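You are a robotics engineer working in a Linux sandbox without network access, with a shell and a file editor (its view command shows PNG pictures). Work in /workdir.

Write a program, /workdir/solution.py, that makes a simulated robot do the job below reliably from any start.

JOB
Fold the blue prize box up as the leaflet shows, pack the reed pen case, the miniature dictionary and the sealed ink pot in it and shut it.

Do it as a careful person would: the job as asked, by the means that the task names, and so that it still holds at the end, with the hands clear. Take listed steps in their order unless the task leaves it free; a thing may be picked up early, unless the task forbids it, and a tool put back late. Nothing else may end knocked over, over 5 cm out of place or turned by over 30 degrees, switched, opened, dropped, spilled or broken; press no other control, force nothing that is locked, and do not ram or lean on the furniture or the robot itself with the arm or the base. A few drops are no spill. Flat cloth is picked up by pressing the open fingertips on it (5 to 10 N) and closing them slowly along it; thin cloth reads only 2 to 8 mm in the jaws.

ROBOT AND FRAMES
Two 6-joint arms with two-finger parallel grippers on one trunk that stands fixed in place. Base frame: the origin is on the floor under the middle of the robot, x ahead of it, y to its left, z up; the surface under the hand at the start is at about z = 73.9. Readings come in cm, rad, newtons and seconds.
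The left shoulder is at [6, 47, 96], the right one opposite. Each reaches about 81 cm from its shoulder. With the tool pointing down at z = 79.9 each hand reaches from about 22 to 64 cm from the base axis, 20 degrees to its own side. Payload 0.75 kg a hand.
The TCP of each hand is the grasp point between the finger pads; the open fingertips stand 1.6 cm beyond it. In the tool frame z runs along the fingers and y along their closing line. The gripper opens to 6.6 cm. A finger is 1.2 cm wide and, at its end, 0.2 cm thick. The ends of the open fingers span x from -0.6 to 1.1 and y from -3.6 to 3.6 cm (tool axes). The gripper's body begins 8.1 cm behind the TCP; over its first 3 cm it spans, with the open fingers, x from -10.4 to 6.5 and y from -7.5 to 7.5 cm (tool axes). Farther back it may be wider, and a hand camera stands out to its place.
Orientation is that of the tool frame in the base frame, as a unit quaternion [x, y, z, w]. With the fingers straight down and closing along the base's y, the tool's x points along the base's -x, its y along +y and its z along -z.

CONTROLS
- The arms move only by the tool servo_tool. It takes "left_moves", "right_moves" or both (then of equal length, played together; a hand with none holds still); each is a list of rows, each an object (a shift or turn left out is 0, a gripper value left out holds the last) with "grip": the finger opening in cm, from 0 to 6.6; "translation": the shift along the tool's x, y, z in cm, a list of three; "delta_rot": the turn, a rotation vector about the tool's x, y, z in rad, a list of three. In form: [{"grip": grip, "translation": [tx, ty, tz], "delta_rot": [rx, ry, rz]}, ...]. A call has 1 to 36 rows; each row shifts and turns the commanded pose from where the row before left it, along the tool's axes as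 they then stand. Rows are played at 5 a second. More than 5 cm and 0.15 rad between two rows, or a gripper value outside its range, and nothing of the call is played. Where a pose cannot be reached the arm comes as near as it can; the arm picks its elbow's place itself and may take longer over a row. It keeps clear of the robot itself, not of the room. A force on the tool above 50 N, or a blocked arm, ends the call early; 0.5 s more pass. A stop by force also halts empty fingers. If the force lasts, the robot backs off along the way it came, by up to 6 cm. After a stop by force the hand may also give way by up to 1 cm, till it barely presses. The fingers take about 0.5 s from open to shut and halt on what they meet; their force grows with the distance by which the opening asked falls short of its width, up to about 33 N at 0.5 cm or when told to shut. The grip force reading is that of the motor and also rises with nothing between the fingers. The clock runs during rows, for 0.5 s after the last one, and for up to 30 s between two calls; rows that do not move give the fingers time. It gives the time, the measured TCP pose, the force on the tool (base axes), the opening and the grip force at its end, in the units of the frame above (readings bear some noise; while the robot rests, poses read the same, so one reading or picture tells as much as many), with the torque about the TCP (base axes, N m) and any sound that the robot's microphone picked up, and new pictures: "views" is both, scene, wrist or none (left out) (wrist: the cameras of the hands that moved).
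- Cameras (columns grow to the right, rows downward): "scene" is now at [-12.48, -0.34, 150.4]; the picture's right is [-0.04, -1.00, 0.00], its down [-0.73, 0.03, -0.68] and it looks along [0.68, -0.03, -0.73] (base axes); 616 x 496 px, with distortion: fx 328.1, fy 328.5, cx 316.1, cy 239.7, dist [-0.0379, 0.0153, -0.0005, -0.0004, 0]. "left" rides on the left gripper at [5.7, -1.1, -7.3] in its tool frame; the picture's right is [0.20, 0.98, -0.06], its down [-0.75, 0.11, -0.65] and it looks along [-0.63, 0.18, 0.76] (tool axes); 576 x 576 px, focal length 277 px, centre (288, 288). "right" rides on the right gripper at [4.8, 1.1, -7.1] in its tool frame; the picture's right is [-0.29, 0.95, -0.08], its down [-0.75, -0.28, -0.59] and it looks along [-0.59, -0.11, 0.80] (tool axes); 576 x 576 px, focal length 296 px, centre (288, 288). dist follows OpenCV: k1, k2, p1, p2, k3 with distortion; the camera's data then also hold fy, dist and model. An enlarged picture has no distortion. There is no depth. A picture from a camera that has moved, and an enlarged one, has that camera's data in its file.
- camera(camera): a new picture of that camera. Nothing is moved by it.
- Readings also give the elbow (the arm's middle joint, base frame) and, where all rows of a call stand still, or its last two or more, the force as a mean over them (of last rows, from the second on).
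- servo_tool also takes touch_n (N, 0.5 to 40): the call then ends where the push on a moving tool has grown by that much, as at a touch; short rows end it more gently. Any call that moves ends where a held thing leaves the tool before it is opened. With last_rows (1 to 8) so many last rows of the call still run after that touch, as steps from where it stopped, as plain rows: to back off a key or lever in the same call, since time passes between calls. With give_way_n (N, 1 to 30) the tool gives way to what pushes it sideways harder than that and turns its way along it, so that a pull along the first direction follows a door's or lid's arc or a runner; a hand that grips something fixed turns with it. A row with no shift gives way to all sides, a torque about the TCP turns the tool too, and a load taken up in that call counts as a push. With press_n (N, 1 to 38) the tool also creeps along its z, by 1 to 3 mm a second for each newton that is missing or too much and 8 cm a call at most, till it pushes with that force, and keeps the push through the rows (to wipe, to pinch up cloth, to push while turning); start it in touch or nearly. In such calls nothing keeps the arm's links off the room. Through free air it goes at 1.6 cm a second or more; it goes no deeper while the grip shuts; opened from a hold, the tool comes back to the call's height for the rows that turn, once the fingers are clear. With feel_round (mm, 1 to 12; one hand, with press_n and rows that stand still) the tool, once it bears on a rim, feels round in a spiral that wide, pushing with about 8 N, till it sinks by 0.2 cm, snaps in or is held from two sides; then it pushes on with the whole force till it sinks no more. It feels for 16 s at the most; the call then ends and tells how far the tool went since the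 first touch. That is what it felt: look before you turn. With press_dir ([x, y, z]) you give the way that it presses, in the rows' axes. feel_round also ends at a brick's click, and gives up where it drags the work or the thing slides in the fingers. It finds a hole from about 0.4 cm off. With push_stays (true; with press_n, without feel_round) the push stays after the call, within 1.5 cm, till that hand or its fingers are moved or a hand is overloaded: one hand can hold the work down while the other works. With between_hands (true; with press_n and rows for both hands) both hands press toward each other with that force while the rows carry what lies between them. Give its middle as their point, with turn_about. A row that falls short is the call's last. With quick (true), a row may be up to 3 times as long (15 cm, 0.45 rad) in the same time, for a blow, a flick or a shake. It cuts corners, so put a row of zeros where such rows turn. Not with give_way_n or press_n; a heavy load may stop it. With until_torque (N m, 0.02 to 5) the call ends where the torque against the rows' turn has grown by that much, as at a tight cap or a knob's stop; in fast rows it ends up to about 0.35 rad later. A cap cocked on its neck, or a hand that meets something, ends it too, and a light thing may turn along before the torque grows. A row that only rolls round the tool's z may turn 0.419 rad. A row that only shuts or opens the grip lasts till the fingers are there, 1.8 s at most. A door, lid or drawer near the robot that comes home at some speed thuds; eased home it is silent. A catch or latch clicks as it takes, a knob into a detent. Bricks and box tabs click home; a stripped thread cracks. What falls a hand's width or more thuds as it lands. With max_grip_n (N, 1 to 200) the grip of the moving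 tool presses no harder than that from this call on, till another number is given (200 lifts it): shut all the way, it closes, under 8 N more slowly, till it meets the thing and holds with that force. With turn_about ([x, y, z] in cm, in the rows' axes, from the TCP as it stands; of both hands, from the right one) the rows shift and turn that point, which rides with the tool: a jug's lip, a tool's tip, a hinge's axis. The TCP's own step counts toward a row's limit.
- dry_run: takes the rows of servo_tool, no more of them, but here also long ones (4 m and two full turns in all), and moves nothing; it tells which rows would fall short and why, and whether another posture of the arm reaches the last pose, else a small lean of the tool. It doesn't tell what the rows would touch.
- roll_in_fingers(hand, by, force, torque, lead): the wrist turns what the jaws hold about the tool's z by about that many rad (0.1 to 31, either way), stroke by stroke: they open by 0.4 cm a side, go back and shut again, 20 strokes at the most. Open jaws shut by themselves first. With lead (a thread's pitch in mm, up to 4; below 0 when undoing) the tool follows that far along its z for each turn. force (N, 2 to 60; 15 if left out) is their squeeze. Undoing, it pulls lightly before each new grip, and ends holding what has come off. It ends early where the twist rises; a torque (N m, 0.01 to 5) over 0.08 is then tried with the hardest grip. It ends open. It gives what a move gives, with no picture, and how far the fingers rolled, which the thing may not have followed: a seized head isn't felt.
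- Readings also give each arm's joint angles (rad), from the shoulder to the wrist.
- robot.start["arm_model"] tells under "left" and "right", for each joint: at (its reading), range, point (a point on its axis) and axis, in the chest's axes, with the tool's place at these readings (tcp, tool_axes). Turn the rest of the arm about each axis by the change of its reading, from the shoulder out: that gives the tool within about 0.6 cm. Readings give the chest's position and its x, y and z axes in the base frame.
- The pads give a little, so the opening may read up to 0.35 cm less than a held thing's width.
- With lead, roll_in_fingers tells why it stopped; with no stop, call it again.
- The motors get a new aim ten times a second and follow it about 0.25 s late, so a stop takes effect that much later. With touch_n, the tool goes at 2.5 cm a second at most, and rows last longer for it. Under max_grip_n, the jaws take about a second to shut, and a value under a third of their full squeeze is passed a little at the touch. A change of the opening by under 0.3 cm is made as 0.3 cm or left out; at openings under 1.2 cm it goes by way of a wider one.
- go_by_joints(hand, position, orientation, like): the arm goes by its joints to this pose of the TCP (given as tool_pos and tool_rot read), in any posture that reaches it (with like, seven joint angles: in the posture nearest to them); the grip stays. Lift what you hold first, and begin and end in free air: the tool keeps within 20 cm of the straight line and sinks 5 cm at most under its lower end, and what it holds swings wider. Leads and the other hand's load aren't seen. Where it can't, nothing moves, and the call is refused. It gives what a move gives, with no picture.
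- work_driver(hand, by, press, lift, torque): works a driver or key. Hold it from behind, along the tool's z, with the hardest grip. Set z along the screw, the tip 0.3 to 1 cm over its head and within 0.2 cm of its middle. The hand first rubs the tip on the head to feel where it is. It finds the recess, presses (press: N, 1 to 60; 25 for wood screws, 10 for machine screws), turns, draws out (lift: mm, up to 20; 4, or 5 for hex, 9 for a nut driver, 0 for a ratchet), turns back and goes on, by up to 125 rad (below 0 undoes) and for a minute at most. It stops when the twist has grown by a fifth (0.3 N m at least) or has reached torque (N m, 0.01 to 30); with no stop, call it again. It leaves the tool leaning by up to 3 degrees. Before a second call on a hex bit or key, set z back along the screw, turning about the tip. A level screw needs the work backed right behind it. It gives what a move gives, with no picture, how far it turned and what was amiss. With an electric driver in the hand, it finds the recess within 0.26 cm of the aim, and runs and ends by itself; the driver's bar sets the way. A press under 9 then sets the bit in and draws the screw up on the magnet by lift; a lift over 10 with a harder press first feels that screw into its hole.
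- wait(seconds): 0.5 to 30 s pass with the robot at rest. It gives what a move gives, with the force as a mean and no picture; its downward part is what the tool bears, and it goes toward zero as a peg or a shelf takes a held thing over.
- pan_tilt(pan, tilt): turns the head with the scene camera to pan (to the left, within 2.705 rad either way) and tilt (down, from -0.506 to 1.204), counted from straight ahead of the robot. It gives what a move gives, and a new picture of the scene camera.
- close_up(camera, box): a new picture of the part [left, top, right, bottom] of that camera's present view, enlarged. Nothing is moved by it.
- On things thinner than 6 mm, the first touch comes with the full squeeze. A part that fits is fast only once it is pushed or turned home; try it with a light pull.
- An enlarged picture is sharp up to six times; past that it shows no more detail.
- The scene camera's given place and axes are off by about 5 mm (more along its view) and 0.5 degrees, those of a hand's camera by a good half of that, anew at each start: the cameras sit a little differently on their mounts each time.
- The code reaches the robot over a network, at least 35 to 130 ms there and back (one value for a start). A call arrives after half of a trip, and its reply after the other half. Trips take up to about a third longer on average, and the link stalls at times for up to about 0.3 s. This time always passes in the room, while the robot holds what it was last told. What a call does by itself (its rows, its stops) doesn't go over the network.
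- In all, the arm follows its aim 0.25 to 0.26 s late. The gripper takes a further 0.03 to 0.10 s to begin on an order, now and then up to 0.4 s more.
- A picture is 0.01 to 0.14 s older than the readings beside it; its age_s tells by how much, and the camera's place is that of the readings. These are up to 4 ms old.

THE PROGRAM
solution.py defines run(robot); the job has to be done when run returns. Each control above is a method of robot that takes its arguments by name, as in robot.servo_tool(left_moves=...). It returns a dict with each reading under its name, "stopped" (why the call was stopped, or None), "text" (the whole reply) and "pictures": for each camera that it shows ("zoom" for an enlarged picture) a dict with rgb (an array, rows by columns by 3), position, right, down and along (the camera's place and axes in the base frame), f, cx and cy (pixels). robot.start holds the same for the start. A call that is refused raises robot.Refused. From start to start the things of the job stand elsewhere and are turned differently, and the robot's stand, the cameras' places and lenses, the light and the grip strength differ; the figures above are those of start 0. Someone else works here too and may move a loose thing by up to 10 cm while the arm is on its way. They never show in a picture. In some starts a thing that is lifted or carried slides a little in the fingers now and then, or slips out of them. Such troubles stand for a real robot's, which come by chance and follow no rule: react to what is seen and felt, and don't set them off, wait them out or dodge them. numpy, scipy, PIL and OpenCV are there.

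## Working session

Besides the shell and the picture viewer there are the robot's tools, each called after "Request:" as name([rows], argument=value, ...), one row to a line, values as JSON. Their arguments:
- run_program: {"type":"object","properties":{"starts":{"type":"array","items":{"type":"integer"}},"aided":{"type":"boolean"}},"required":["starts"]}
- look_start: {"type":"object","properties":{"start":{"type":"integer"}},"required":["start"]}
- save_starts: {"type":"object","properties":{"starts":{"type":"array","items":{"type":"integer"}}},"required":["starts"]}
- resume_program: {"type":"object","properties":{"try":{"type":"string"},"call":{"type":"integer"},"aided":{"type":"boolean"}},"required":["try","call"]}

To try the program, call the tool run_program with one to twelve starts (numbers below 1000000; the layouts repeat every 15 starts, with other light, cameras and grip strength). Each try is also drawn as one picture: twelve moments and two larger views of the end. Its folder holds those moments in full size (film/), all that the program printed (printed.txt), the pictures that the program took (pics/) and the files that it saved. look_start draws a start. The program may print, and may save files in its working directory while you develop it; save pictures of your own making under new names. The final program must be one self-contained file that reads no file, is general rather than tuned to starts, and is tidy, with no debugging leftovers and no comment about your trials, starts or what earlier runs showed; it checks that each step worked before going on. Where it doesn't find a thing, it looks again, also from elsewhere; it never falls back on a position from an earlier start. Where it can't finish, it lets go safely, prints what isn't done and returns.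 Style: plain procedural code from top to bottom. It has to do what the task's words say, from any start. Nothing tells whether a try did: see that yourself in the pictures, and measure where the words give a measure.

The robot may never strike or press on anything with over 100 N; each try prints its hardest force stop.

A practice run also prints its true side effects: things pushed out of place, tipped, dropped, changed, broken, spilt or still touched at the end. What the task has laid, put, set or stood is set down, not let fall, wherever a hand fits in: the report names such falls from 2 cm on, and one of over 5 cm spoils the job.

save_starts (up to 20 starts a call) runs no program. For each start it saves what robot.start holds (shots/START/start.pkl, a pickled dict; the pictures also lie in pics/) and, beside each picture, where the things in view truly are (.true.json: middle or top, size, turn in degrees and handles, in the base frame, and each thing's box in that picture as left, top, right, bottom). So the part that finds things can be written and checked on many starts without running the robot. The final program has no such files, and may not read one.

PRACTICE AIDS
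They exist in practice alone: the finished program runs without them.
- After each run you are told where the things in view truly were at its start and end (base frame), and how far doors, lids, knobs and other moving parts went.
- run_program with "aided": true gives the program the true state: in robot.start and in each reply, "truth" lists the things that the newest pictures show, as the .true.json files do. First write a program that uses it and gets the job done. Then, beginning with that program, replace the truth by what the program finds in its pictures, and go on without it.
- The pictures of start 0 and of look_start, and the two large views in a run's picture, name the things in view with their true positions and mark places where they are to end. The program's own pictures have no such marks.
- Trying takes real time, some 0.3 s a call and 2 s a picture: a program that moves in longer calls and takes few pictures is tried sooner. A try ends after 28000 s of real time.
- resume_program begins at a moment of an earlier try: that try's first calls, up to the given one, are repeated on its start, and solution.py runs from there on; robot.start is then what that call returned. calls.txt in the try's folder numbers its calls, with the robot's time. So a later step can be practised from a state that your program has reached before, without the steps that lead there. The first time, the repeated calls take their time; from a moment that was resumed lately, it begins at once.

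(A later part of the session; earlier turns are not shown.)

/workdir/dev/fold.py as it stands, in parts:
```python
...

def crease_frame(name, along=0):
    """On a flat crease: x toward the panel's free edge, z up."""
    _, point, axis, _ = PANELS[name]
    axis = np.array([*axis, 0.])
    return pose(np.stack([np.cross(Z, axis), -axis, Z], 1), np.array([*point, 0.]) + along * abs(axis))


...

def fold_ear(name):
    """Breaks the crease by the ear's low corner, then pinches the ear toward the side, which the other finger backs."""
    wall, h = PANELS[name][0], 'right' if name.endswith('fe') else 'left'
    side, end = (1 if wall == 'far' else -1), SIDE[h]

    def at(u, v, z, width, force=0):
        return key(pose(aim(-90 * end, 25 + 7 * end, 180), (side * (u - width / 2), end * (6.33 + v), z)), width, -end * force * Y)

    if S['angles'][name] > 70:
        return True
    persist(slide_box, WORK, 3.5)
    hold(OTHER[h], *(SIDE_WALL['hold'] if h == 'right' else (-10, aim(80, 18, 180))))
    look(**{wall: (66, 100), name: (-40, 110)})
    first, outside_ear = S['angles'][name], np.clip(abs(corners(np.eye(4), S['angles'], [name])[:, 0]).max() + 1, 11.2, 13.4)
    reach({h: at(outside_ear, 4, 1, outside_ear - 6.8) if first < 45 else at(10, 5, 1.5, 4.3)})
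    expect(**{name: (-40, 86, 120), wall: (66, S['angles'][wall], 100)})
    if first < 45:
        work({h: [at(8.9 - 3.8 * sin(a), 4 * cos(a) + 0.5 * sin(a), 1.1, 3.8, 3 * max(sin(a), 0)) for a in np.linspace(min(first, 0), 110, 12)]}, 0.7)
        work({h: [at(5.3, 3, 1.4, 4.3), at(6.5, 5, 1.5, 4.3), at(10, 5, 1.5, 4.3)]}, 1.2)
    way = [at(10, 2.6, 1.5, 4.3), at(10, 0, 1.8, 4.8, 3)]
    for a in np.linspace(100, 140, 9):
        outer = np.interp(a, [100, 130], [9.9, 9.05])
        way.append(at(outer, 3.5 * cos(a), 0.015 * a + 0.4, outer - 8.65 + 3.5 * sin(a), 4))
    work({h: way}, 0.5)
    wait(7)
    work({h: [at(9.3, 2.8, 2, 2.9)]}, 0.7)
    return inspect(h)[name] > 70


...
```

Request:
run_program(starts=[73,74,75,76,77,78,79,80,81,82], aided=true)

```text
start 73: the program ran to its end; ended at 1020 s after 546 calls; force stops 0; side effects: none; picture: runs/098_start73/film.png
truly, at the start (base frame, cm): blue prize box middle [37.5, -15.6, 75.0], turned -1.0 degrees; reed pen case middle [50.6, 20.1, 76.0], turned -26.0 degrees; blue prize box inside top [37.5, -15.4, 75.2], turned -1.0 degrees; miniature dictionary middle [44.6, -38.6, 76.2], turned -111.0 degrees; sealed ink pot middle [32.4, -35.3, 76.7], turned -62.0 degrees; blue prize box left lid wing middle [28.0, 2.0, 75.0], turned to 0.0 degrees (shut 90.0, open 0.0); blue prize box inner wall middle [37.3, -29.3, 75.0], turned to 0.0 degrees (shut 90.0, open 0.0); blue prize box wall top middle [37.3, -26.9, 75.0], turned to -0.0 degrees (shut 90.0, open 0.0); blue prize box lid middle [37.8, 1.6, 75.0], turned to -0.0 degrees (shut 90.0, open 0.0); blue prize box front wall middle [37.4, -24.4, 75.0], turned to -0.0 degrees (shut 90.0, open 0.0); blue prize box left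 back ear middle [26.9, -6.6, 75.0], turned to 0.0 degrees (shut 90.0, open 0.0); blue prize box lid flap middle [37.9, 9.4, 75.0], turned to 0.0 degrees (shut 90.0, open 0.0); blue prize box right front ear middle [48.2, -24.8, 75.0], turned to -0.0 degrees (shut 90.0, open 0.0); blue prize box back wall middle [37.7, -6.7, 75.0], turned to -0.0 degrees (shut 90.0, open 0.0); blue prize box left front ear middle [26.6, -24.4, 75.0], turned to -0.0 degrees (shut 90.0, open 0.0); blue prize box right lid wing middle [47.6, 1.7, 75.0], turned to 0.0 degrees (shut 90.0, open 0.0)
truly, at the end (base frame, cm): blue prize box middle [39.7, -7.0, 75.0], turned 0.0 degrees; reed pen case middle [39.8, -2.5, 76.3], turned 0.0 degrees; blue prize box inside top [39.7, -6.8, 75.2], turned 0.0 degrees; blue prize box wall top middle [39.7, -13.4, 79.4], turned to 85.5 degrees (shut 90.0, open 0.0); blue prize box front wall middle [39.7, -13.7, 77.2], turned to 89.3 degrees (shut 90.0, open 0.0); blue prize box inner wall middle [39.7, -13.0, 77.3], turned to 93.5 degrees (shut 90.0, open 0.0); blue prize box lid flap middle [39.7, -12.5, 77.1], turned to 84.2 degrees (shut 90.0, open 0.0); blue prize box left side middle [31.1, -7.0, 77.2], turned to 89.6 degrees (shut 90.0, open 0.0); blue prize box left lid wing middle [31.5, -6.5, 77.5], turned to 89.3 degrees (shut 90.0, open 0.0); blue prize box lid middle [39.7, -6.3, 79.1], turned to 95.3 degrees (shut 90.0, open 0.0)
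truly, parts that move: blue prize box left lid wing turns from 90 (shut) to 0 (open) degrees: 0 at the start, 0 to 154.8 on the way, 89.3 at the end; blue prize box inner wall turns from 90 (shut) to 0 (open) degrees: 0 at the start, 0 to 110.5 on the way, 93.5 at the end; blue prize box wall top turns from 90 (shut) to 0 (open) degrees: -0 at the start, -0 to 88.5 on the way, 85.5 at the end; blue prize box lid turns from 90 (shut) to 0 (open) degrees: -0 at the start, -0.2 to 95.3 on the way, 95.3 at the end; blue prize box front wall turns from 90 (shut) to 0 (open) degrees: -0 at the start, -0.1 to 92.1 on the way, 89.3 at the end; blue prize box left back ear turns from 90 (shut) to 0 (open) degrees: 0 at the start, -3.7 to 145.8 on the way, 89.4 at the end; blue prize box lid flap turns from 90 (shut) to 0 (open) degrees: 0 at the start, 0 to 97.8 on the way, 84.2 at the end; blue prize box right front ear turns from 90 (shut) to 0 (open) degrees: -0 at the start, -11.5 to 151.6 on the way, 89.5 at the end
The box is folded, packed and shut.

start 74: the program ran to its end; ended at 888 s after 470 calls; force stops 0; side effects: none; picture: runs/098_start74/film.png
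truly, at the start (base frame, cm): blue prize box middle [45.2, 6.4, 73.2], turned 16.0 degrees; reed pen case middle [38.4, 48.3, 74.2], turned -32.0 degrees; blue prize box inside top [45.2, 6.5, 73.4], turned 16.0 degrees; miniature dictionary middle [61.3, -4.9, 74.4], turned -68.0 degrees; sealed ink pot middle [40.0, -21.0, 74.9], turned -70.0 degrees; blue prize box lid middle [40.5, 22.8, 73.2], turned to -0.0 degrees (shut 90.0, open 0.0); blue prize box left lid wing middle [31.0, 20.4, 73.2], turned to 0.0 degrees (shut 90.0, open 0.0); blue prize box back wall middle [42.8, 14.9, 73.2], turned to -0.0 degrees (shut 90.0, open 0.0); blue prize box left back ear middle [32.4, 11.8, 73.2], turned to 0.0 degrees (shut 90.0, open 0.0); blue prize box lid flap middle [38.4, 30.4, 73.2], turned to 0.0 degrees (shut 90.0, open 0.0); blue prize box right lid wing middle [49.9, 25.8, 73.2], turned to 0.0 degrees (shut 90.0, open 0.0); blue prize box left side middle [34.8, 3.4, 73.2], turned to 0.0 degrees (shut 90.0, open 0.0); blue prize box right back ear middle [53.2, 17.8, 73.2], turned to 0.0 degrees (shut 90.0, open 0.0); blue prize box left front ear middle [37.3, -5.3, 73.2], turned to -0.0 degrees (shut 90.0, open 0.0); blue prize box right side middle [55.6, 9.3, 73.2], turned to 0.0 degrees (shut 90.0, open 0.0); blue prize box front wall middle [47.6, -2.1, 73.2], turned to -0.0 degrees (shut 90.0, open 0.0)
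truly, at the end (base frame, cm): blue prize box middle [38.9, -5.7, 73.3], turned 1.0 degrees; reed pen case middle [38.4, 48.3, 74.2], turned -32.0 degrees; blue prize box inside top [38.9, -5.5, 73.4], turned 1.0 degrees; miniature dictionary middle [51.0, -35.9, 74.4], turned -90.0 degrees; sealed ink pot middle [41.4, -37.2, 74.9], turned -90.0 degrees; blue prize box lid flap middle [38.4, 19.3, 73.3], turned to 0.1 degrees (shut 90.0, open 0.0); blue prize box wall top middle [39.0, -12.1, 77.6], turned to 86.8 degrees (shut 90.0, open 0.0); blue prize box lid middle [38.5, 11.4, 73.2], turned to 0.0 degrees (shut 90.0, open 0.0); blue prize box front wall middle [39.0, -12.4, 75.4], turned to 89.3 degrees (shut 90.0, open 0.0); blue prize box left front ear middle [33.0, -12.2, 75.4], turned to 89.5 degrees (shut 90.0, open 0.0); blue prize box left lid wing middle [28.9, 11.5, 73.9], turned to 23.8 degrees (shut 90.0, open 0.0); blue prize box inner wall middle [39.0, -11.7, 75.5], turned to 92.3 degrees (shut 90.0, open 0.0); blue prize box right front ear middle [44.9, -11.9, 75.4], turned to 89.5 degrees (shut 90.0, open 0.0); blue prize box right lid wing middle [48.3, 11.9, 73.3], turned to 0.2 degrees (shut 90.0, open 0.0); blue prize box back wall middle [38.7, 3.1, 73.3], turned to -0.0 degrees (shut 90.0, open 0.0); blue prize box left side middle [30.2, -5.9, 75.4], turned to 89.1 degrees (shut 90.0, open 0.0)
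truly, parts that move: blue prize box lid turns from 90 (shut) to 0 (open) degrees: -0 at the start, -0.4 to 0.1 on the way, 0 at the end; blue prize box left lid wing turns from 90 (shut) to 0 (open) degrees: 0 at the start, 0 to 52.3 on the way, 23.8 at the end; blue prize box back wall turns from 90 (shut) to 0 (open) degrees: -0 at the start, -0.3 to 0.3 on the way, -0 at the end; blue prize box left back ear turns from 90 (shut) to 0 (open) degrees: 0 at the start, -23.2 to 147.7 on the way, 87 at the end; blue prize box lid flap turns from 90 (shut) to 0 (open) degrees: 0 at the start, 0 to 0.1 on the way, 0.1 at the end; blue prize box right lid wing turns from 90 (shut) to 0 (open) degrees: 0 at the start, 0 to 10.1 on the way, 0.2 at the end; blue prize box left side turns from 90 (shut) to 0 (open) degrees: 0 at the start, 0 to 144.3 on the way, 89.1 at the end; blue prize box right back ear turns from 90 (shut) to 0 (open) degrees: 0 at the start, -5.2 to 149.3 on the way, 88 at the end
failed start_fold near 130
failed start_fold near 149
failed start_fold near 165
failed start_fold near_wing 373
failed start_fold near_wing 389
failed start_fold near_wing 409
failed start_fold far_wing 452
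failed start_fold far_wing 469

start 75: the program ran to its end; ended at 1016 s after 554 calls; force stops 0; side effects: none; picture: runs/098_start75/film.png
truly, at the start (base frame, cm): blue prize box middle [42.5, -12.3, 74.0], turned 2.0 degrees; reed pen case middle [42.8, 24.4, 75.0], turned -2.0 degrees; blue prize box inside top [42.5, -12.2, 74.2], turned 2.0 degrees; miniature dictionary middle [56.5, -37.8, 75.1], turned -62.0 degrees; sealed ink pot middle [36.2, -35.0, 75.5], turned -133.0 degrees; blue prize box left lid wing middle [32.1, 4.7, 74.0], turned to 0.0 degrees (shut 90.0, open 0.0); blue prize box left back ear middle [31.4, -3.9, 74.0], turned to 0.0 degrees (shut 90.0, open 0.0); blue prize box back wall middle [42.2, -3.5, 74.0], turned to -0.0 degrees (shut 90.0, open 0.0); blue prize box lid middle [41.9, 4.8, 74.0], turned to -0.0 degrees (shut 90.0, open 0.0); blue prize box inner wall middle [43.0, -26.1, 74.0], turned to 0.0 degrees (shut 90.0, open 0.0); blue prize box left side middle [31.7, -12.7, 74.0], turned to 0.0 degrees (shut 90.0, open 0.0); blue prize box left front ear middle [32.0, -21.7, 74.0], turned to -0.0 degrees (shut 90.0, open 0.0); blue prize box wall top middle [42.9, -23.6, 74.0], turned to -0.0 degrees (shut 90.0, open 0.0); blue prize box lid flap middle [41.7, 12.6, 74.0], turned to 0.0 degrees (shut 90.0, open 0.0); blue prize box front wall middle [42.8, -21.2, 74.0], turned to -0.0 degrees (shut 90.0, open 0.0); blue prize box right lid wing middle [51.7, 5.4, 74.0], turned to 0.0 degrees (shut 90.0, open 0.0)
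truly, at the end (base frame, cm): blue prize box middle [38.3, -6.7, 74.0], turned 0.0 degrees; reed pen case middle [38.7, -1.9, 75.3], turned 0.0 degrees; blue prize box inside top [38.3, -6.5, 74.2], turned 0.0 degrees; blue prize box wall top middle [38.3, -13.1, 78.3], turned to 84.6 degrees (shut 90.0, open 0.0); blue prize box front wall middle [38.3, -13.4, 76.2], turned to 89.3 degrees (shut 90.0, open 0.0); blue prize box inner wall middle [38.3, -12.7, 76.3], turned to 94.4 degrees (shut 90.0, open 0.0); blue prize box lid flap middle [38.3, -12.2, 76.0], turned to 84.3 degrees (shut 90.0, open 0.0); blue prize box left side middle [29.7, -6.7, 76.2], turned to 89.6 degrees (shut 90.0, open 0.0); blue prize box left lid wing middle [30.3, -6.2, 76.4], turned to 95.1 degrees (shut 90.0, open 0.0); blue prize box lid middle [38.3, -6.0, 78.0], turned to 95.2 degrees (shut 90.0, open 0.0)
truly, parts that move: blue prize box left lid wing turns from 90 (shut) to 0 (open) degrees: 0 at the start, 0 to 161.7 on the way, 95.1 at the end; blue prize box left back ear turns from 90 (shut) to 0 (open) degrees: 0 at the start, -10.7 to 146.7 on the way, 89.6 at the end; blue prize box back wall turns from 90 (shut) to 0 (open) degrees: -0 at the start, -0.6 to 90.6 on the way, 87.4 at the end; blue prize box lid turns from 90 (shut) to 0 (open) degrees: -0 at the start, -0.2 to 95.2 on the way, 95.2 at the end; blue prize box inner wall turns from 90 (shut) to 0 (open) degrees: 0 at the start, -1.1 to 121.5 on the way, 94.4 at the end; blue prize box left side turns from 90 (shut) to 0 (open) degrees: 0 at the start, 0 to 139.5 on the way, 89.6 at the end; blue prize box left front ear turns from 90 (shut) to 0 (open) degrees: -0 at the start, -10.7 to 147.7 on the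 way, 89.5 at the end; blue prize box wall top turns from 90 (shut) to 0 (open) degrees: -0 at the start, -0 to 91.2 on the way, 84.6 at the end
The box is folded, packed and shut.

start 76: the program ran to its end; ended at 970 s after 520 calls; force stops 0; side effects: none; picture: runs/098_start76/film.png
truly, at the start (base frame, cm): blue prize box middle [43.1, -15.3, 74.6], turned -11.0 degrees; reed pen case middle [52.8, 30.1, 75.5], turned -13.0 degrees; blue prize box inside top [43.1, -15.1, 74.7], turned -11.0 degrees; miniature dictionary middle [60.3, -39.3, 75.7], turned -96.0 degrees; sealed ink pot middle [45.2, -38.2, 76.1], turned -104.0 degrees; blue prize box left back ear middle [34.2, -4.6, 74.6], turned to 0.0 degrees (shut 90.0, open 0.0); blue prize box left lid wing middle [36.8, 3.7, 74.6], turned to 0.0 degrees (shut 90.0, open 0.0); blue prize box back wall middle [44.8, -6.6, 74.6], turned to -0.0 degrees (shut 90.0, open 0.0); blue prize box left side middle [32.4, -13.2, 74.6], turned to 0.0 degrees (shut 90.0, open 0.0); blue prize box lid middle [46.4, 1.5, 74.6], turned to -0.0 degrees (shut 90.0, open 0.0); blue prize box lid flap middle [47.9, 9.2, 74.6], turned to 0.0 degrees (shut 90.0, open 0.0); blue prize box left front ear middle [30.7, -22.1, 74.6], turned to -0.0 degrees (shut 90.0, open 0.0); blue prize box right lid wing middle [56.0, -0.1, 74.6], turned to 0.0 degrees (shut 90.0, open 0.0); blue prize box inner wall middle [40.4, -28.8, 74.6], turned to 0.0 degrees (shut 90.0, open 0.0); blue prize box right back ear middle [55.3, -8.8, 74.6], turned to 0.0 degrees (shut 90.0, open 0.0); blue prize box wall top middle [40.9, -26.4, 74.6], turned to -0.0 degrees (shut 90.0, open 0.0)
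truly, at the end (base frame, cm): blue prize box middle [38.7, -5.5, 74.6], turned 1.0 degrees; reed pen case middle [39.7, -1.1, 75.8], turned -2.0 degrees; blue prize box inside top [38.7, -5.3, 74.7], turned 1.0 degrees; blue prize box wall top middle [38.8, -11.8, 78.9], turned to 80.0 degrees (shut 90.0, open 0.0); blue prize box front wall middle [38.8, -12.2, 76.7], turned to 89.4 degrees (shut 90.0, open 0.0); blue prize box inner wall middle [38.8, -11.5, 76.9], turned to 98.9 degrees (shut 90.0, open 0.0); blue prize box lid flap middle [38.8, -11.0, 76.5], turned to 83.8 degrees (shut 90.0, open 0.0); wooden spindle middle [31.5, -82.0, 82.4], turned -109.0 degrees; blue prize box left side middle [30.1, -5.6, 76.7], turned to 89.7 degrees (shut 90.0, open 0.0); blue prize box left lid wing middle [30.6, -5.1, 76.9], turned to 91.9 degrees (shut 90.0, open 0.0); blue prize box lid middle [38.7, -4.8, 78.5], turned to 95.7 degrees (shut 90.0, open 0.0)
truly, parts that move: blue prize box left back ear turns from 90 (shut) to 0 (open) degrees: 0 at the start, -23.3 to 146.3 on the way, 91.3 at the end; blue prize box left lid wing turns from 90 (shut) to 0 (open) degrees: 0 at the start, 0 to 158.2 on the way, 91.9 at the end; blue prize box back wall turns from 90 (shut) to 0 (open) degrees: -0 at the start, -0.5 to 90.6 on the way, 88.6 at the end; blue prize box left side turns from 90 (shut) to 0 (open) degrees: 0 at the start, 0 to 144.3 on the way, 89.7 at the end; blue prize box lid turns from 90 (shut) to 0 (open) degrees: -0 at the start, -0.1 to 95.7 on the way, 95.7 at the end; blue prize box lid flap turns from 90 (shut) to 0 (open) degrees: 0 at the start, 0 to 97.4 on the way, 83.8 at the end; blue prize box left front ear turns from 90 (shut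) to 0 (open) degrees: -0 at the start, -23.3 to 147.5 on the way, 89.5 at the end; blue prize box right lid wing turns from 90 (shut) to 0 (open) degrees: 0 at the start, 0 to 166.4 on the way, 92.9 at the end
pack reed pen case: the grip has missed
The box is folded, packed and shut.

start 77: the program ran to its end; ended at 1016 s after 548 calls; force stops 1, the hardest at 50 N; side effects: none; picture: runs/098_start77/film.png
truly, at the start (base frame, cm): blue prize box middle [44.9, -3.7, 73.3], turned -10.0 degrees; reed pen case middle [47.9, 38.5, 74.3], turned 14.0 degrees; blue prize box inside top [44.9, -3.5, 73.5], turned -10.0 degrees; miniature dictionary middle [58.4, -27.9, 74.6], turned -91.0 degrees; sealed ink pot middle [38.2, -31.2, 74.9], turned -74.0 degrees; blue prize box inner wall middle [42.5, -17.2, 73.3], turned to 0.0 degrees (shut 90.0, open 0.0); blue prize box wall top middle [42.9, -14.8, 73.3], turned to -0.0 degrees (shut 90.0, open 0.0); blue prize box left lid wing middle [38.2, 15.2, 73.3], turned to 0.0 degrees (shut 90.0, open 0.0); blue prize box front wall middle [43.3, -12.4, 73.3], turned to -0.0 degrees (shut 90.0, open 0.0); blue prize box left back ear middle [35.7, 6.8, 73.3], turned to 0.0 degrees (shut 90.0, open 0.0); blue prize box left front ear middle [32.7, -10.7, 73.3], turned to -0.0 degrees (shut 90.0, open 0.0); blue prize box lid middle [47.8, 13.2, 73.3], turned to -0.0 degrees (shut 90.0, open 0.0); blue prize box left side middle [34.2, -1.8, 73.3], turned to 0.0 degrees (shut 90.0, open 0.0); blue prize box back wall middle [46.4, 5.0, 73.3], turned to -0.0 degrees (shut 90.0, open 0.0); blue prize box right front ear middle [53.9, -14.4, 73.3], turned to -0.0 degrees (shut 90.0, open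 0.0); blue prize box lid flap middle [49.2, 20.9, 73.3], turned to 0.0 degrees (shut 90.0, open 0.0)
truly, at the end (base frame, cm): blue prize box middle [39.3, -7.1, 73.3], turned 1.0 degrees; reed pen case middle [39.3, -2.4, 74.6], turned 1.0 degrees; blue prize box inside top [39.3, -6.9, 73.5], turned 1.0 degrees; blue prize box wall top middle [39.3, -13.5, 77.7], turned to 85.5 degrees (shut 90.0, open 0.0); blue prize box left front ear middle [33.4, -13.5, 75.5], turned to 89.5 degrees (shut 90.0, open 0.0); blue prize box front wall middle [39.3, -13.8, 75.5], turned to 89.3 degrees (shut 90.0, open 0.0); blue prize box inner wall middle [39.3, -13.1, 75.6], turned to 93.6 degrees (shut 90.0, open 0.0); blue prize box lid flap middle [39.3, -12.6, 75.4], turned to 84.2 degrees (shut 90.0, open 0.0); blue prize box left side middle [30.6, -7.2, 75.5], turned to 89.6 degrees (shut 90.0, open 0.0); blue prize box left lid wing middle [31.0, -6.7, 75.8], turned to 87.5 degrees (shut 90.0, open 0.0); blue prize box lid middle [39.3, -6.4, 77.4], turned to 95.3 degrees (shut 90.0, open 0.0)
truly, parts that move: blue prize box inner wall turns from 90 (shut) to 0 (open) degrees: 0 at the start, 0 to 113.5 on the way, 93.6 at the end; blue prize box wall top turns from 90 (shut) to 0 (open) degrees: -0 at the start, -0 to 97.8 on the way, 85.5 at the end; blue prize box left lid wing turns from 90 (shut) to 0 (open) degrees: 0 at the start, 0 to 156.1 on the way, 87.5 at the end; blue prize box front wall turns from 90 (shut) to 0 (open) degrees: -0 at the start, -0.1 to 90.8 on the way, 89.3 at the end; blue prize box left back ear turns from 90 (shut) to 0 (open) degrees: 0 at the start, -36.7 to 147.3 on the way, 90.8 at the end; blue prize box left front ear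 turns from 90 (shut) to 0 (open) degrees: -0 at the start, -36.7 to 146.1 on the way, 89.5 at the end; blue prize box lid turns from 90 (shut) to 0 (open) degrees: -0 at the start, -0.1 to 95.3 on the way, 95.3 at the end; blue prize box left side turns from 90 (shut) to 0 (open) degrees: 0 at the start, 0 to 148.6 on the way, 89.6 at the end
start fold flap: stopped in row 1 (left hand): the force on the tool passed its limit at 50 N (the readings are from after the stop); the commanded pose is now the measured one
The box is folded, packed and shut.

start 78: the program ran to its end; ended at 1068 s after 581 calls; force stops 0; side effects: none; picture: runs/098_start78/film.png
truly, at the start (base frame, cm): blue prize box middle [44.5, -13.6, 74.5], turned 8.0 degrees; reed pen case middle [46.8, 25.6, 75.5], turned 26.0 degrees; blue prize box inside top [44.4, -13.4, 74.7], turned 8.0 degrees; miniature dictionary middle [60.0, -43.0, 75.7], turned -70.0 degrees; sealed ink pot middle [43.0, -34.9, 76.1], turned -120.0 degrees; blue prize box left lid wing middle [32.3, 2.2, 74.5], turned to 0.0 degrees (shut 90.0, open 0.0); blue prize box lid middle [42.0, 3.3, 74.5], turned to -0.0 degrees (shut 90.0, open 0.0); blue prize box left back ear middle [32.5, -6.5, 74.5], turned to 0.0 degrees (shut 90.0, open 0.0); blue prize box inner wall middle [46.4, -27.2, 74.5], turned to 0.0 degrees (shut 90.0, open 0.0); blue prize box lid flap middle [40.9, 11.1, 74.5], turned to 0.0 degrees (shut 90.0, open 0.0); blue prize box back wall middle [43.2, -4.9, 74.5], turned to -0.0 degrees (shut 90.0, open 0.0); blue prize box wall top middle [46.1, -24.8, 74.5], turned to -0.0 degrees (shut 90.0, open 0.0); blue prize box front wall middle [45.7, -22.4, 74.5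], turned to -0.0 degrees (shut 90.0, open 0.0); blue prize box left front ear middle [35.1, -24.1, 74.5], turned to -0.0 degrees (shut 90.0, open 0.0); blue prize box right lid wing middle [51.7, 5.0, 74.5], turned to 0.0 degrees (shut 90.0, open 0.0); blue prize box left side middle [33.8, -15.2, 74.5], turned to 0.0 degrees (shut 90.0, open 0.0)
truly, at the end (base frame, cm): blue prize box middle [38.7, -5.4, 74.5], turned 1.0 degrees; reed pen case middle [39.1, -1.0, 75.8], turned -1.0 degrees; blue prize box inside top [38.7, -5.3, 74.7], turned 1.0 degrees; blue prize box wall top middle [38.8, -11.8, 78.9], turned to 82.1 degrees (shut 90.0, open 0.0); blue prize box front wall middle [38.8, -12.1, 76.7], turned to 89.4 degrees (shut 90.0, open 0.0); blue prize box inner wall middle [38.8, -11.4, 76.8], turned to 96.9 degrees (shut 90.0, open 0.0); blue prize box lid flap middle [38.7, -11.0, 76.4], turned to 83.8 degrees (shut 90.0, open 0.0); blue prize box left side middle [30.0, -5.6, 76.7], turned to 89.8 degrees (shut 90.0, open 0.0); blue prize box left lid wing middle [30.6, -5.0, 76.9], turned to 95.2 degrees (shut 90.0, open 0.0); blue prize box lid middle [38.6, -4.7, 78.5], turned to 95.7 degrees (shut 90.0, open 0.0)
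truly, parts that move: blue prize box left lid wing turns from 90 (shut) to 0 (open) degrees: 0 at the start, 0 to 161.2 on the way, 95.2 at the end; blue prize box lid turns from 90 (shut) to 0 (open) degrees: -0 at the start, -0.1 to 95.8 on the way, 95.7 at the end; blue prize box left back ear turns from 90 (shut) to 0 (open) degrees: 0 at the start, -29.4 to 144.7 on the way, 89.4 at the end; blue prize box inner wall turns from 90 (shut) to 0 (open) degrees: 0 at the start, 0 to 123.4 on the way, 96.9 at the end; blue prize box lid flap turns from 90 (shut) to 0 (open) degrees: 0 at the start, 0 to 98.5 on the way, 83.8 at the end; blue prize box back wall turns from 90 (shut) to 0 (open) degrees: -0 at the start, -0.3 to 90.6 on the way, 87.3 at the end; blue prize box wall top turns from 90 (shut) to 0 (open) degrees: -0 at the start, -0 to 88.4 on the way, 82.1 at the end; blue prize box front wall turns from 90 (shut) to 0 (open) degrees: -0 at the start, -0.1 to 91.2 on the way, 89.4 at the end
failed start_fold far 146
pack sealed ink pot: it is no longer there
The box is folded, packed and shut.

start 79: the program ran to its end; ended at 1187 s after 635 calls; force stops 0; side effects: none; picture: runs/098_start79/film.png
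truly, at the start (base frame, cm): blue prize box middle [43.6, -11.6, 74.1], turned 26.0 degrees; reed pen case middle [57.6, 34.8, 75.0], turned 16.0 degrees; blue prize box inside top [43.5, -11.5, 74.2], turned 26.0 degrees; miniature dictionary middle [52.2, -32.3, 75.3], turned -94.0 degrees; sealed ink pot middle [42.1, -37.6, 75.4], turned -116.0 degrees; blue prize box left lid wing middle [27.2, -0.2, 74.1], turned to 0.0 degrees (shut 90.0, open 0.0); blue prize box lid middle [36.2, 3.8, 74.1], turned to -0.0 degrees (shut 90.0, open 0.0); blue prize box lid flap middle [32.7, 10.8, 74.1], turned to 0.0 degrees (shut 90.0, open 0.0); blue prize box left front ear middle [37.8, -24.5, 74.1], turned to -0.0 degrees (shut 90.0, open 0.0); blue prize box left back ear middle [30.1, -8.5, 74.1], turned to 0.0 degrees (shut 90.0, open 0.0); blue prize box back wall middle [39.8, -3.7, 74.1], turned to -0.0 degrees (shut 90.0, open 0.0); blue prize box inner wall middle [49.6, -24.0, 74.1], turned to 0.0 degrees (shut 90.0, open 0.0); blue prize box wall top middle [48.5, -21.8, 74.1], turned to -0.0 degrees (shut 90.0, open 0.0); blue prize box front wall middle [47.4, -19.6, 74.1], turned to -0.0 degrees (shut 90.0, open 0.0); blue prize box left side middle [33.9, -16.4, 74.1], turned to 0.0 degrees (shut 90.0, open 0.0); blue prize box right lid wing middle [44.9, 8.3, 74.1], turned to 0.0 degrees (shut 90.0, open 0.0)
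truly, at the end (base frame, cm): blue prize box middle [39.7, -7.2, 74.1], turned -2.0 degrees; reed pen case middle [40.0, -2.8, 75.3], turned -1.0 degrees; blue prize box inside top [39.7, -7.1, 74.2], turned -2.0 degrees; blue prize box wall top middle [39.5, -13.6, 78.4], turned to 88.3 degrees (shut 90.0, open 0.0); blue prize box left front ear middle [33.5, -13.4, 76.2], turned to 89.5 degrees (shut 90.0, open 0.0); blue prize box front wall middle [39.5, -13.9, 76.2], turned to 89.3 degrees (shut 90.0, open 0.0); blue prize box inner wall middle [39.5, -13.2, 76.3], turned to 90.8 degrees (shut 90.0, open 0.0); blue prize box lid flap middle [39.5, -12.7, 76.0], turned to 83.6 degrees (shut 90.0, open 0.0); blue prize box left side middle [31.0, -7.0, 76.2], turned to 89.8 degrees (shut 90.0, open 0.0); blue prize box left lid wing middle [31.5, -6.5, 76.4], turned to 91.2 degrees (shut 90.0, open 0.0); blue prize box lid middle [39.7, -6.5, 78.0], turned to 95.8 degrees (shut 90.0, open 0.0)
truly, parts that move: blue prize box left lid wing turns from 90 (shut) to 0 (open) degrees: 0 at the start, 0 to 156 on the way, 91.2 at the end; blue prize box lid turns from 90 (shut) to 0 (open) degrees: -0 at the start, -0.1 to 95.9 on the way, 95.8 at the end; blue prize box lid flap turns from 90 (shut) to 0 (open) degrees: 0 at the start, 0 to 95.4 on the way, 83.6 at the end; blue prize box left front ear turns from 90 (shut) to 0 (open) degrees: -0 at the start, -27.3 to 148.6 on the way, 89.5 at the end; blue prize box left back ear turns from 90 (shut) to 0 (open) degrees: 0 at the start, -27.2 to 146.4 on the way, 89.3 at the end; blue prize box back wall turns from 90 (shut) to 0 (open) degrees: -0 at the start, -0.6 to 90.6 on the way, 87.2 at the end; blue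 prize box inner wall turns from 90 (shut) to 0 (open) degrees: 0 at the start, 0 to 116 on the way, 90.8 at the end; blue prize box wall top turns from 90 (shut) to 0 (open) degrees: -0 at the start, -0 to 97.7 on the way, 88.3 at the end
failed slide_box  61
failed slide_box  69
failed slide_box  77
failed slide_box  85
failed start_fold far 169
failed shut_lid  598
The box is folded, packed and shut.

start 80: the program ran to its end; ended at 924 s after 506 calls; force stops 0; side effects: none; picture: runs/098_start80/film.png
truly, at the start (base frame, cm): blue prize box middle [46.7, -11.1, 74.7], turned 5.0 degrees; reed pen case middle [50.6, 27.3, 75.7], turned -39.0 degrees; blue prize box inside top [46.7, -10.9, 74.9], turned 5.0 degrees; miniature dictionary middle [51.7, -36.5, 75.8], turned -123.0 degrees; sealed ink pot middle [39.5, -40.1, 76.2], turned -124.0 degrees; blue prize box left front ear middle [36.7, -21.1, 74.7], turned to -0.0 degrees (shut 90.0, open 0.0); blue prize box inner wall middle [47.9, -24.8, 74.7], turned to 0.0 degrees (shut 90.0, open 0.0); blue prize box wall top middle [47.7, -22.3, 74.7], turned to -0.0 degrees (shut 90.0, open 0.0); blue prize box front wall middle [47.5, -19.9, 74.7], turned to -0.0 degrees (shut 90.0, open 0.0); blue prize box left side middle [35.9, -12.1, 74.7], turned to 0.0 degrees (shut 90.0, open 0.0); blue prize box right front ear middle [58.3, -19.1, 74.7], turned to -0.0 degrees (shut 90.0, open 0.0); blue prize box left lid wing middle [35.3, 5.4, 74.7], turned to 0.0 degrees (shut 90.0, open 0.0); blue prize box left back ear middle [35.1, -3.3, 74.7], turned to 0.0 degrees (shut 90.0, open 0.0); blue prize box right side middle [57.4, -10.1, 74.7], turned to 0.0 degrees (shut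 90.0, open 0.0); blue prize box back wall middle [45.9, -2.3, 74.7], turned to -0.0 degrees (shut 90.0, open 0.0); blue prize box lid middle [45.1, 6.0, 74.7], turned to -0.0 degrees (shut 90.0, open 0.0)
truly, at the end (base frame, cm): blue prize box middle [38.8, -5.6, 74.7], turned 0.0 degrees; reed pen case middle [38.8, -1.2, 76.0], turned 0.0 degrees; blue prize box inside top [38.7, -5.4, 74.9], turned 0.0 degrees; blue prize box wall top middle [38.8, -11.9, 79.1], turned to 85.9 degrees (shut 90.0, open 0.0); blue prize box front wall middle [38.8, -12.3, 76.9], turned to 89.3 degrees (shut 90.0, open 0.0); blue prize box inner wall middle [38.8, -11.6, 77.0], turned to 93.1 degrees (shut 90.0, open 0.0); blue prize box lid flap middle [38.8, -11.1, 76.7], turned to 83.7 degrees (shut 90.0, open 0.0); blue prize box left side middle [30.1, -5.7, 76.9], turned to 89.8 degrees (shut 90.0, open 0.0); blue prize box left lid wing middle [30.7, -5.1, 77.1], turned to 94.3 degrees (shut 90.0, open 0.0); blue prize box lid middle [38.7, -4.9, 78.7], turned to 95.8 degrees (shut 90.0, open 0.0)
truly, parts that move: blue prize box left front ear turns from 90 (shut) to 0 (open) degrees: -0 at the start, -12.3 to 147.7 on the way, 89.5 at the end; blue prize box inner wall turns from 90 (shut) to 0 (open) degrees: 0 at the start, 0 to 108.8 on the way, 93.1 at the end; blue prize box wall top turns from 90 (shut) to 0 (open) degrees: -0 at the start, -0 to 98.3 on the way, 85.9 at the end; blue prize box front wall turns from 90 (shut) to 0 (open) degrees: -0 at the start, -0.1 to 92.5 on the way, 89.3 at the end; blue prize box left side turns from 90 (shut) to 0 (open) degrees: 0 at the start, 0 to 140.2 on the way, 89.8 at the end; blue prize box right front ear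 turns from 90 (shut) to 0 (open) degrees: -0 at the start, -9.7 to 149.2 on the way, 89.5 at the end; blue prize box left lid wing turns from 90 (shut) to 0 (open) degrees: 0 at the start, 0 to 162.7 on the way, 94.3 at the end; blue prize box left back ear turns from 90 (shut) to 0 (open) degrees: 0 at the start, -12.3 to 143.6 on the way, 89.3 at the end
The box is folded, packed and shut.

start 81: the program ran to its end; ended at 1064 s after 611 calls; force stops 0; side effects: none; picture: runs/098_start81/film.png
truly, at the start (base frame, cm): blue prize box middle [40.3, -6.4, 74.6], turned 4.0 degrees; reed pen case middle [40.1, 31.8, 75.5], turned 10.0 degrees; blue prize box inside top [40.3, -6.2, 74.7], turned 4.0 degrees; miniature dictionary middle [50.1, -36.1, 75.8], turned -127.0 degrees; sealed ink pot middle [54.5, -25.7, 76.2], turned -128.0 degrees; blue prize box inner wall middle [41.3, -20.1, 74.6], turned to 0.0 degrees (shut 90.0, open 0.0); blue prize box lid middle [39.2, 10.7, 74.6], turned to -0.0 degrees (shut 90.0, open 0.0); blue prize box left lid wing middle [29.4, 10.3, 74.6], turned to 0.0 degrees (shut 90.0, open 0.0); blue prize box wall top middle [41.1, -17.7, 74.6], turned to -0.0 degrees (shut 90.0, open 0.0); blue prize box back wall middle [39.7, 2.4, 74.6], turned to -0.0 degrees (shut 90.0, open 0.0); blue prize box front wall middle [40.9, -15.2, 74.6], turned to -0.0 degrees (shut 90.0, open 0.0); blue prize box left back ear middle [29.0, 1.6, 74.6], turned to 0.0 degrees (shut 90.0, open 0.0); blue prize box lid flap middle [38.6, 18.5, 74.6], turned to 0.0 degrees (shut 90.0, open 0.0); blue prize box left front ear middle [30.2, -16.1, 74.6], turned to -0.0 degrees (shut 90.0, open 0.0); blue prize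 box right front ear middle [51.7, -14.7, 74.6], turned to -0.0 degrees (shut 90.0, open 0.0); blue prize box right lid wing middle [48.9, 11.6, 74.6], turned to 0.0 degrees (shut 90.0, open 0.0)
truly, at the end (base frame, cm): blue prize box middle [38.4, -7.4, 74.6], turned 0.0 degrees; reed pen case middle [38.6, -2.9, 75.8], turned -1.0 degrees; blue prize box inside top [38.4, -7.2, 74.7], turned 0.0 degrees; blue prize box wall top middle [38.4, -13.7, 78.9], turned to 80.3 degrees (shut 90.0, open 0.0); blue prize box left front ear middle [32.4, -13.7, 76.8], turned to 89.5 degrees (shut 90.0, open 0.0); blue prize box front wall middle [38.4, -14.0, 76.7], turned to 89.4 degrees (shut 90.0, open 0.0); blue prize box inner wall middle [38.4, -13.3, 76.9], turned to 98.6 degrees (shut 90.0, open 0.0); blue prize box lid flap middle [38.4, -12.9, 76.8], turned to 85.2 degrees (shut 90.0, open 0.0); wooden spindle middle [43.6, -75.5, 83.5], turned -85.0 degrees; blue prize box left side middle [29.7, -7.3, 76.7], turned to 89.3 degrees (shut 90.0, open 0.0); blue prize box left lid wing middle [30.3, -6.8, 77.1], turned to 93.8 degrees (shut 90.0, open 0.0); blue prize box lid middle [38.4, -6.7, 78.7], turned to 94.3 degrees (shut 90.0, open 0.0); wooden spindle middle [43.9, -80.0, 83.5], turned -85.0 degrees
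truly, parts that move: blue prize box inner wall turns from 90 (shut) to 0 (open) degrees: 0 at the start, 0 to 124.5 on the way, 98.6 at the end; blue prize box lid turns from 90 (shut) to 0 (open) degrees: -0 at the start, -0.4 to 94.3 on the way, 94.3 at the end; blue prize box left lid wing turns from 90 (shut) to 0 (open) degrees: 0 at the start, 0 to 159.7 on the way, 93.8 at the end; blue prize box wall top turns from 90 (shut) to 0 (open) degrees: -0 at the start, -0 to 86.3 on the way, 80.3 at the end; blue prize box back wall turns from 90 (shut) to 0 (open) degrees: -0 at the start, -0.3 to 90.6 on the way, 88.4 at the end; blue prize box front wall turns from 90 (shut) to 0 (open) degrees: -0 at the start, -0.1 to 90.8 on the way, 89.4 at the end; blue prize box left back ear turns from 90 (shut) to 0 (open) degrees: 0 at the start, -25.7 to 145.3 on the way, 91 at the end; blue prize box lid flap turns from 90 (shut) to 0 (open) degrees: 0 at the start, 0 to 102.4 on the way, 85.2 at the end
pack sealed ink pot: the box is not to be made out
failed pack pot 548
The box is folded, packed and shut.

start 82: the program ran to its end; ended at 1095 s after 598 calls; force stops 0; side effects: none; picture: runs/098_start82/film.png
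truly, at the start (base frame, cm): blue prize box middle [44.2, -18.8, 75.0], turned 4.0 degrees; reed pen case middle [47.4, 19.0, 75.9], turned 10.0 degrees; blue prize box inside top [44.2, -18.6, 75.1], turned 4.0 degrees; miniature dictionary middle [53.6, -39.7, 76.2], turned -66.0 degrees; sealed ink pot middle [45.1, -41.8, 76.5], turned -88.0 degrees; blue prize box left lid wing middle [33.3, -2.0, 75.0], turned to 0.0 degrees (shut 90.0, open 0.0); blue prize box left back ear middle [32.9, -10.7, 75.0], turned to 0.0 degrees (shut 90.0, open 0.0); blue prize box lid middle [43.1, -1.7, 75.0], turned to -0.0 degrees (shut 90.0, open 0.0); blue prize box lid flap middle [42.6, 6.2, 75.0], turned to 0.0 degrees (shut 90.0, open 0.0); blue prize box back wall middle [43.6, -9.9, 75.0], turned to -0.0 degrees (shut 90.0, open 0.0); blue prize box left side middle [33.4, -19.5, 75.0], turned to 0.0 degrees (shut 90.0, open 0.0); blue prize box right lid wing middle [52.9, -0.8, 75.0], turned to 0.0 degrees (shut 90.0, open 0.0); blue prize box inner wall middle [45.1, -32.5, 75.0], turned to 0.0 degrees (shut 90.0, open 0.0); blue prize box right back ear middle [54.4, -9.3, 75.0], turned to 0.0 degrees (shut 90.0, open 0.0); blue prize box wall top middle [45.0, -30.0, 75.0], turned to -0.0 degrees (shut 90.0, open 0.0); blue prize box left front ear middle [34.0, -28.5, 75.0], turned to -0.0 degrees (shut 90.0, open 0.0)
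truly, at the end (base frame, cm): blue prize box middle [39.8, -7.3, 75.0], turned 2.0 degrees; reed pen case middle [40.0, -2.6, 76.2], turned 2.0 degrees; blue prize box inside top [39.8, -7.2, 75.1], turned 2.0 degrees; blue prize box wall top middle [40.0, -13.7, 79.3], turned to 87.5 degrees (shut 90.0, open 0.0); blue prize box front wall middle [40.0, -14.0, 77.2], turned to 89.3 degrees (shut 90.0, open 0.0); blue prize box inner wall middle [40.0, -13.3, 77.2], turned to 91.6 degrees (shut 90.0, open 0.0); blue prize box lid flap middle [40.0, -12.8, 77.0], turned to 84.0 degrees (shut 90.0, open 0.0); blue prize box left side middle [31.2, -7.6, 77.2], turned to 89.7 degrees (shut 90.0, open 0.0); blue prize box left lid wing middle [31.7, -7.0, 77.4], turned to 94.1 degrees (shut 90.0, open 0.0); blue prize box lid middle [39.8, -6.6, 79.0], turned to 95.5 degrees (shut 90.0, open 0.0); wooden spindle middle [26.9, -81.2, 83.4], turned -91.0 degrees
truly, parts that move: blue prize box left lid wing turns from 90 (shut) to 0 (open) degrees: 0 at the start, 0 to 160 on the way, 94.1 at the end; blue prize box left back ear turns from 90 (shut) to 0 (open) degrees: 0 at the start, -27 to 144.8 on the way, 90.3 at the end; blue prize box lid turns from 90 (shut) to 0 (open) degrees: -0 at the start, -0.2 to 95.5 on the way, 95.5 at the end; blue prize box lid flap turns from 90 (shut) to 0 (open) degrees: 0 at the start, 0 to 104 on the way, 84 at the end; blue prize box back wall turns from 90 (shut) to 0 (open) degrees: -0 at the start, -0.2 to 90.6 on the way, 87.9 at the end; blue prize box left side turns from 90 (shut) to 0 (open) degrees: 0 at the start, 0 to 145.7 on the way, 89.7 at the end; blue prize box right lid wing turns from 90 (shut) to 0 (open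) degrees: 0 at the start, 0 to 163.7 on the way, 87.5 at the end; blue prize box inner wall turns from 90 (shut) to 0 (open) degrees: 0 at the start, -1.1 to 108.9 on the way, 91.6 at the end
failed start_fold near 107
failed start_fold near 127
failed start_fold near 146
The box is folded, packed and shut.
```

```bash
cd /workdir; cp -r dev dev_bak7; python3 dev/sm.py 098_start74 7 22 | cut -c1-330; python3 dev/sm.py 098_start82 8 10 | cut -c1-300; sed -n 1,20p dev/fold.py; python3 - <<'E'
s=open('/workdir/dev/fold.py').read()
print(s[s.index('def crease_frame'):s.index('def fold_ear')])
E
```

```text
##### 098_start74
7 slide_box #74 | CHECK 75 {'right far': -0.8} | CHECK 80 {'right far': -0.7} | d0.4
9 start_fold near #112 | FAILED start_fold near
9 start_fold near #130 | FAILED start_fold near
9 start_fold near #149 | d0.4 near=2 | FAILED start_fold near
9 start_fold near #165 | d1.2 near=18
10 start_fold far #186 | d0.4 | EST far 11/0?
11 fold_wall near #215 | far=11 | CHECK 225 {'hands': -0.2} | ins e(-0.1 0.0 0.0) p8 | (near=144 near_be=-23 near_fe=-23) | d0.4 near=85 near_be=-10 EST near_fe -9/-23?
12 fold_wall far #232 | ins e(0.0 0.2 0.1) p9 | (far=137 far_be=-5 far_fe=-5 near_fe=-10) | d0.8 far=81 far_be=-1 EST far_fe -1/-5? far_be -12/-1
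13 fold_ear near_fe #242 | EST far_be -12/-1 | (near_fe=147) | near_fe=84 EST far_be -12/-1
14 fold_ear far_fe #253 | EST far_fe -1/-5? far_be -12/-1 | (far=86 far_fe=149) | far=81 far_fe=84 EST far_be -12/-1
15 fold_ear near_be #265 | (near=91 near_be=148) | near=84 near_be=87
16 fold_ear far_be #285 | (far=86 far_be=149) | far=81 far_be=88
17 raise_front #295 | d1.7 top=15 | (far_fe=108 front=93 inner=10 near=82 near_fe=116 top=47) | far_fe=84 front=53 inner=2 near_fe=84 top=25
18 roll_front #330 | [341 643s] heard: click, click | (far=89 far_fe=90 front=91 inner=90 near=89 near_fe=90 top=89)
19 start_fold near_wing #348 | FAILED start_fold near_wing
19 start_fold near_wing #373 | FAILED start_fold near_wing
19 start_fold near_wing #389 | near_wing=6 | FAILED start_fold near_wing
19 start_fold near_wing #409 | d0.9 near_wing=24
20 start_fold far_wing #426 | inner=92 top=87 | FAILED start_fold far_wing
20 start_fold far_wing #452 | FAILED start_fold far_wing | ()
##### 098_start82
9 start_fold near #91 | FAILED start_fold near
9 start_fold near #107 | d0.4 | FAILED start_fold near
9 start_fold near #127 | d0.6 near=6 | FAILED start_fold near
9 start_fold near #146 | d1.7 near=19
10 start_fold far #166 | d0.4 | d0.6 EST far 17/0?
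from pack import *
# ---------------------------------------------------------------- folding

UPRIGHT = aim(0, 0, 0)
STARTS = {  # hand, place of the box, from crease to edge, place along the crease, the hand's heading, span, press, roll
    'near': ('right', WORK, 4.32, -4.8, 90, 5.6, 28, 32),
    'far': ('right', WORK, 4.32, -4.8, 90, 5.6, 30, 32),
    'top': ('right', WORK, 4.79, 0, 0, 6.2, 28, 42),
    'near_wing': ('left', (42, -7), 3.5, 19.5, -90, 5.6, 28, 28),
    'far_wing': ('left', PACK, 3.5, 19.5, -90, 5.6, 30, 28),
    'flap': ('left', PACK, 3.5, 0, 0, 5.6, 26, 28)}
SIDE_WALL = dict(hand='right', length=4.32, place=WORK, hold=(4.8, aim(-80, 28, 180)),
                 push=(-3.2, aim(90, 18, 180), 16), bend=145, want=84, least=78)
WING = dict(hand='left', length=3.5, place=PACK, hold=(12, aim(90, 29, 90), 28),
            push=(19.5, aim(-90, 18, 180), 12), bend=157, want=91, least=84)
WALLS = dict(near=SIDE_WALL, far=SIDE_WALL, near_wing=WING, far_wing=WING,
             flap=dict(WING, hold=(14, aim(90, 32, 90), 26), push=(0, aim(-90, 15, -90), 12), bend=99, want=59, least=48))


def on_table(place):
def crease_frame(name, along=0):
    """On a flat crease: x toward the panel's free edge, z up."""
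    _, point, axis, _ = PANELS[name]
    axis = np.array([*axis, 0.])
    return pose(np.stack([np.cross(Z, axis), -axis, Z], 1), np.array([*point, 0.]) + along * abs(axis))


def pad(C, R, x, z, width):
    """The pose that has the tip of the outer finger's pad at x, z of a crease's frame; with the width negative, the inner's."""
    return pose(R, apply(C, [x, 0, z]) - np.sign(R[:, 1] @ C[:3, 0]) * R[:, 1] * width / 2)


def tilted(C, tilt, R=UPRIGHT):
    return rotm(np.radians(tilt) * C[:3, 1]) @ R


def outer_spot(name, v, **angles):
    """Where a spot on a panel's outer face goes, as x, z in the frame of the front or back crease."""
    p = apply(frames(angles)[name], [0, v, -HALF])
    return np.array([p[1] * np.sign(v) - 6.65, p[2]])


def is_started(name):
    return S['angles'][name] + S['angles']['inner'] * (name == 'top') > 9


def start_fold(name):
    """One fingertip presses on the card behind the crease, the other squeezes the edge, and the hand rolls."""
    if is_started(name):
        return True
    h, place, length, along, heading, span, press, roll = STARTS[name]
    C = crease_frame(name, along)

    def at(tilt, z, grip, force, out=0):
        return key(pad(C, tilted(C, tilt, aim(heading, 0)), length - span - 0.1 + out, z, 0.2 - span), grip, -force * Z)

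    persist(slide_box, place, 1.7 if along else 3)
    aside(OTHER[h])
    reach({h: at(6, 1.5, 6.6, 0, 0.5 * span - 2.6)}, within=0.15)
    expect(**{name: (0, 19, 38)})
    landing = [at(6, z, 6.6, force, 0.5 * span - 2.6) for z, force in ((0.85, 0), (0.5, 2))]
    work({h: landing + [at(6, 0.45, span, force) for force in (2, 2, 2, 10, 20, press)]}, 0.3)
    for tilt in range(5, -2, -1):
        work({h: [at(tilt, max(0.1 * tilt - 0.15, HALF), span, press)]})
        inner_tip_bears = (S['box'] @ C)[:3, 1] @ S['reply'][h + '_ft_torque'] > -0.05
        if inner_tip_bears and tilt < 5:
            break
    squeeze = S['squeezes'][0]
    work({h: [at(tilt, HALF, 3, press)] * 2}, max_grip_n=squeeze)
    for last, limit, relief in ((-4, 13, 0), (-13, 12, 0), (-22, 9, 3), (-roll, 6, 6)):
        press -= relief
        work({h: [at(a, 0.2, 3, press) for a in range(last, tilt, 3)][::-1]}, max_grip_n=min(squeeze, limit))
        tilt = last
        if width_of(h) < span - 1.2:
            break
    move({h: [key(tip_of(h), 3, -press * k * Z) for k in (0.7, 0.4)] + [key(tip_of(h), width_of(h) + 0.4)] * 2})
    move({h: [raised(tip_of(h), 4)]}, 0.7, max_grip_n=200)
    inspect(h)
    if not is_started(name):
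        S['squeezes'] = S['squeezes'][1:] + [squeeze]
    return is_started(name)


def fold_wall(name):
    """One finger scoops the lifted edge up and bends it well past its angle, since the card springs back."""
    persist(start_fold, name)
    wall = WALLS[name]
    h, length, (along, upright, force) = wall['hand'], wall['length'], wall['push']
    persist(slide_box, wall['place'], 3.5)
    hold(OTHER[h], *wall['hold'])
    C = crease_frame(name, along)
    R, low, way = tilted(C, 5, upright), np.clip(length * sin(S['angles'][name]) - 0.6, 0.1, 0.4), []
    for a in np.linspace(S['angles'][name], wall['bend'] + S['extra'].get(name, 0), 18):
        x, z = (length * cos(a), length * sin(a) - 1.3) if a < 90 else ((length - 1.3) * cos(a), (length - 1.3) * sin(a))
        way.append(pad(C, R, x + HALF * sin(a) - 0.2 * max(cos(a), 0), max(z - HALF * cos(a), low), 6.6))
    reach({h: key(pad(C, R, length + 0.7, low, 6.6), 6.6)})
    expect(**{name: (0, wall['want'], 110)}, **{ear: (-40, -12, 4) for ear in HINGES if PANELS[ear][0] == name})
    work({h: way}, 0.6, max_grip_n=200)
    insist(h, force)
    wait(7)
    work({h: way[:6:-2]})
    angle = inspect(h)[name]
    if angle > wall['want'] - 25:
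        S['extra'][name] = min(S['extra'].get(name, 0) + (wall['want'] - angle) / 0.8, 18)
    return angle > wall['least']
```

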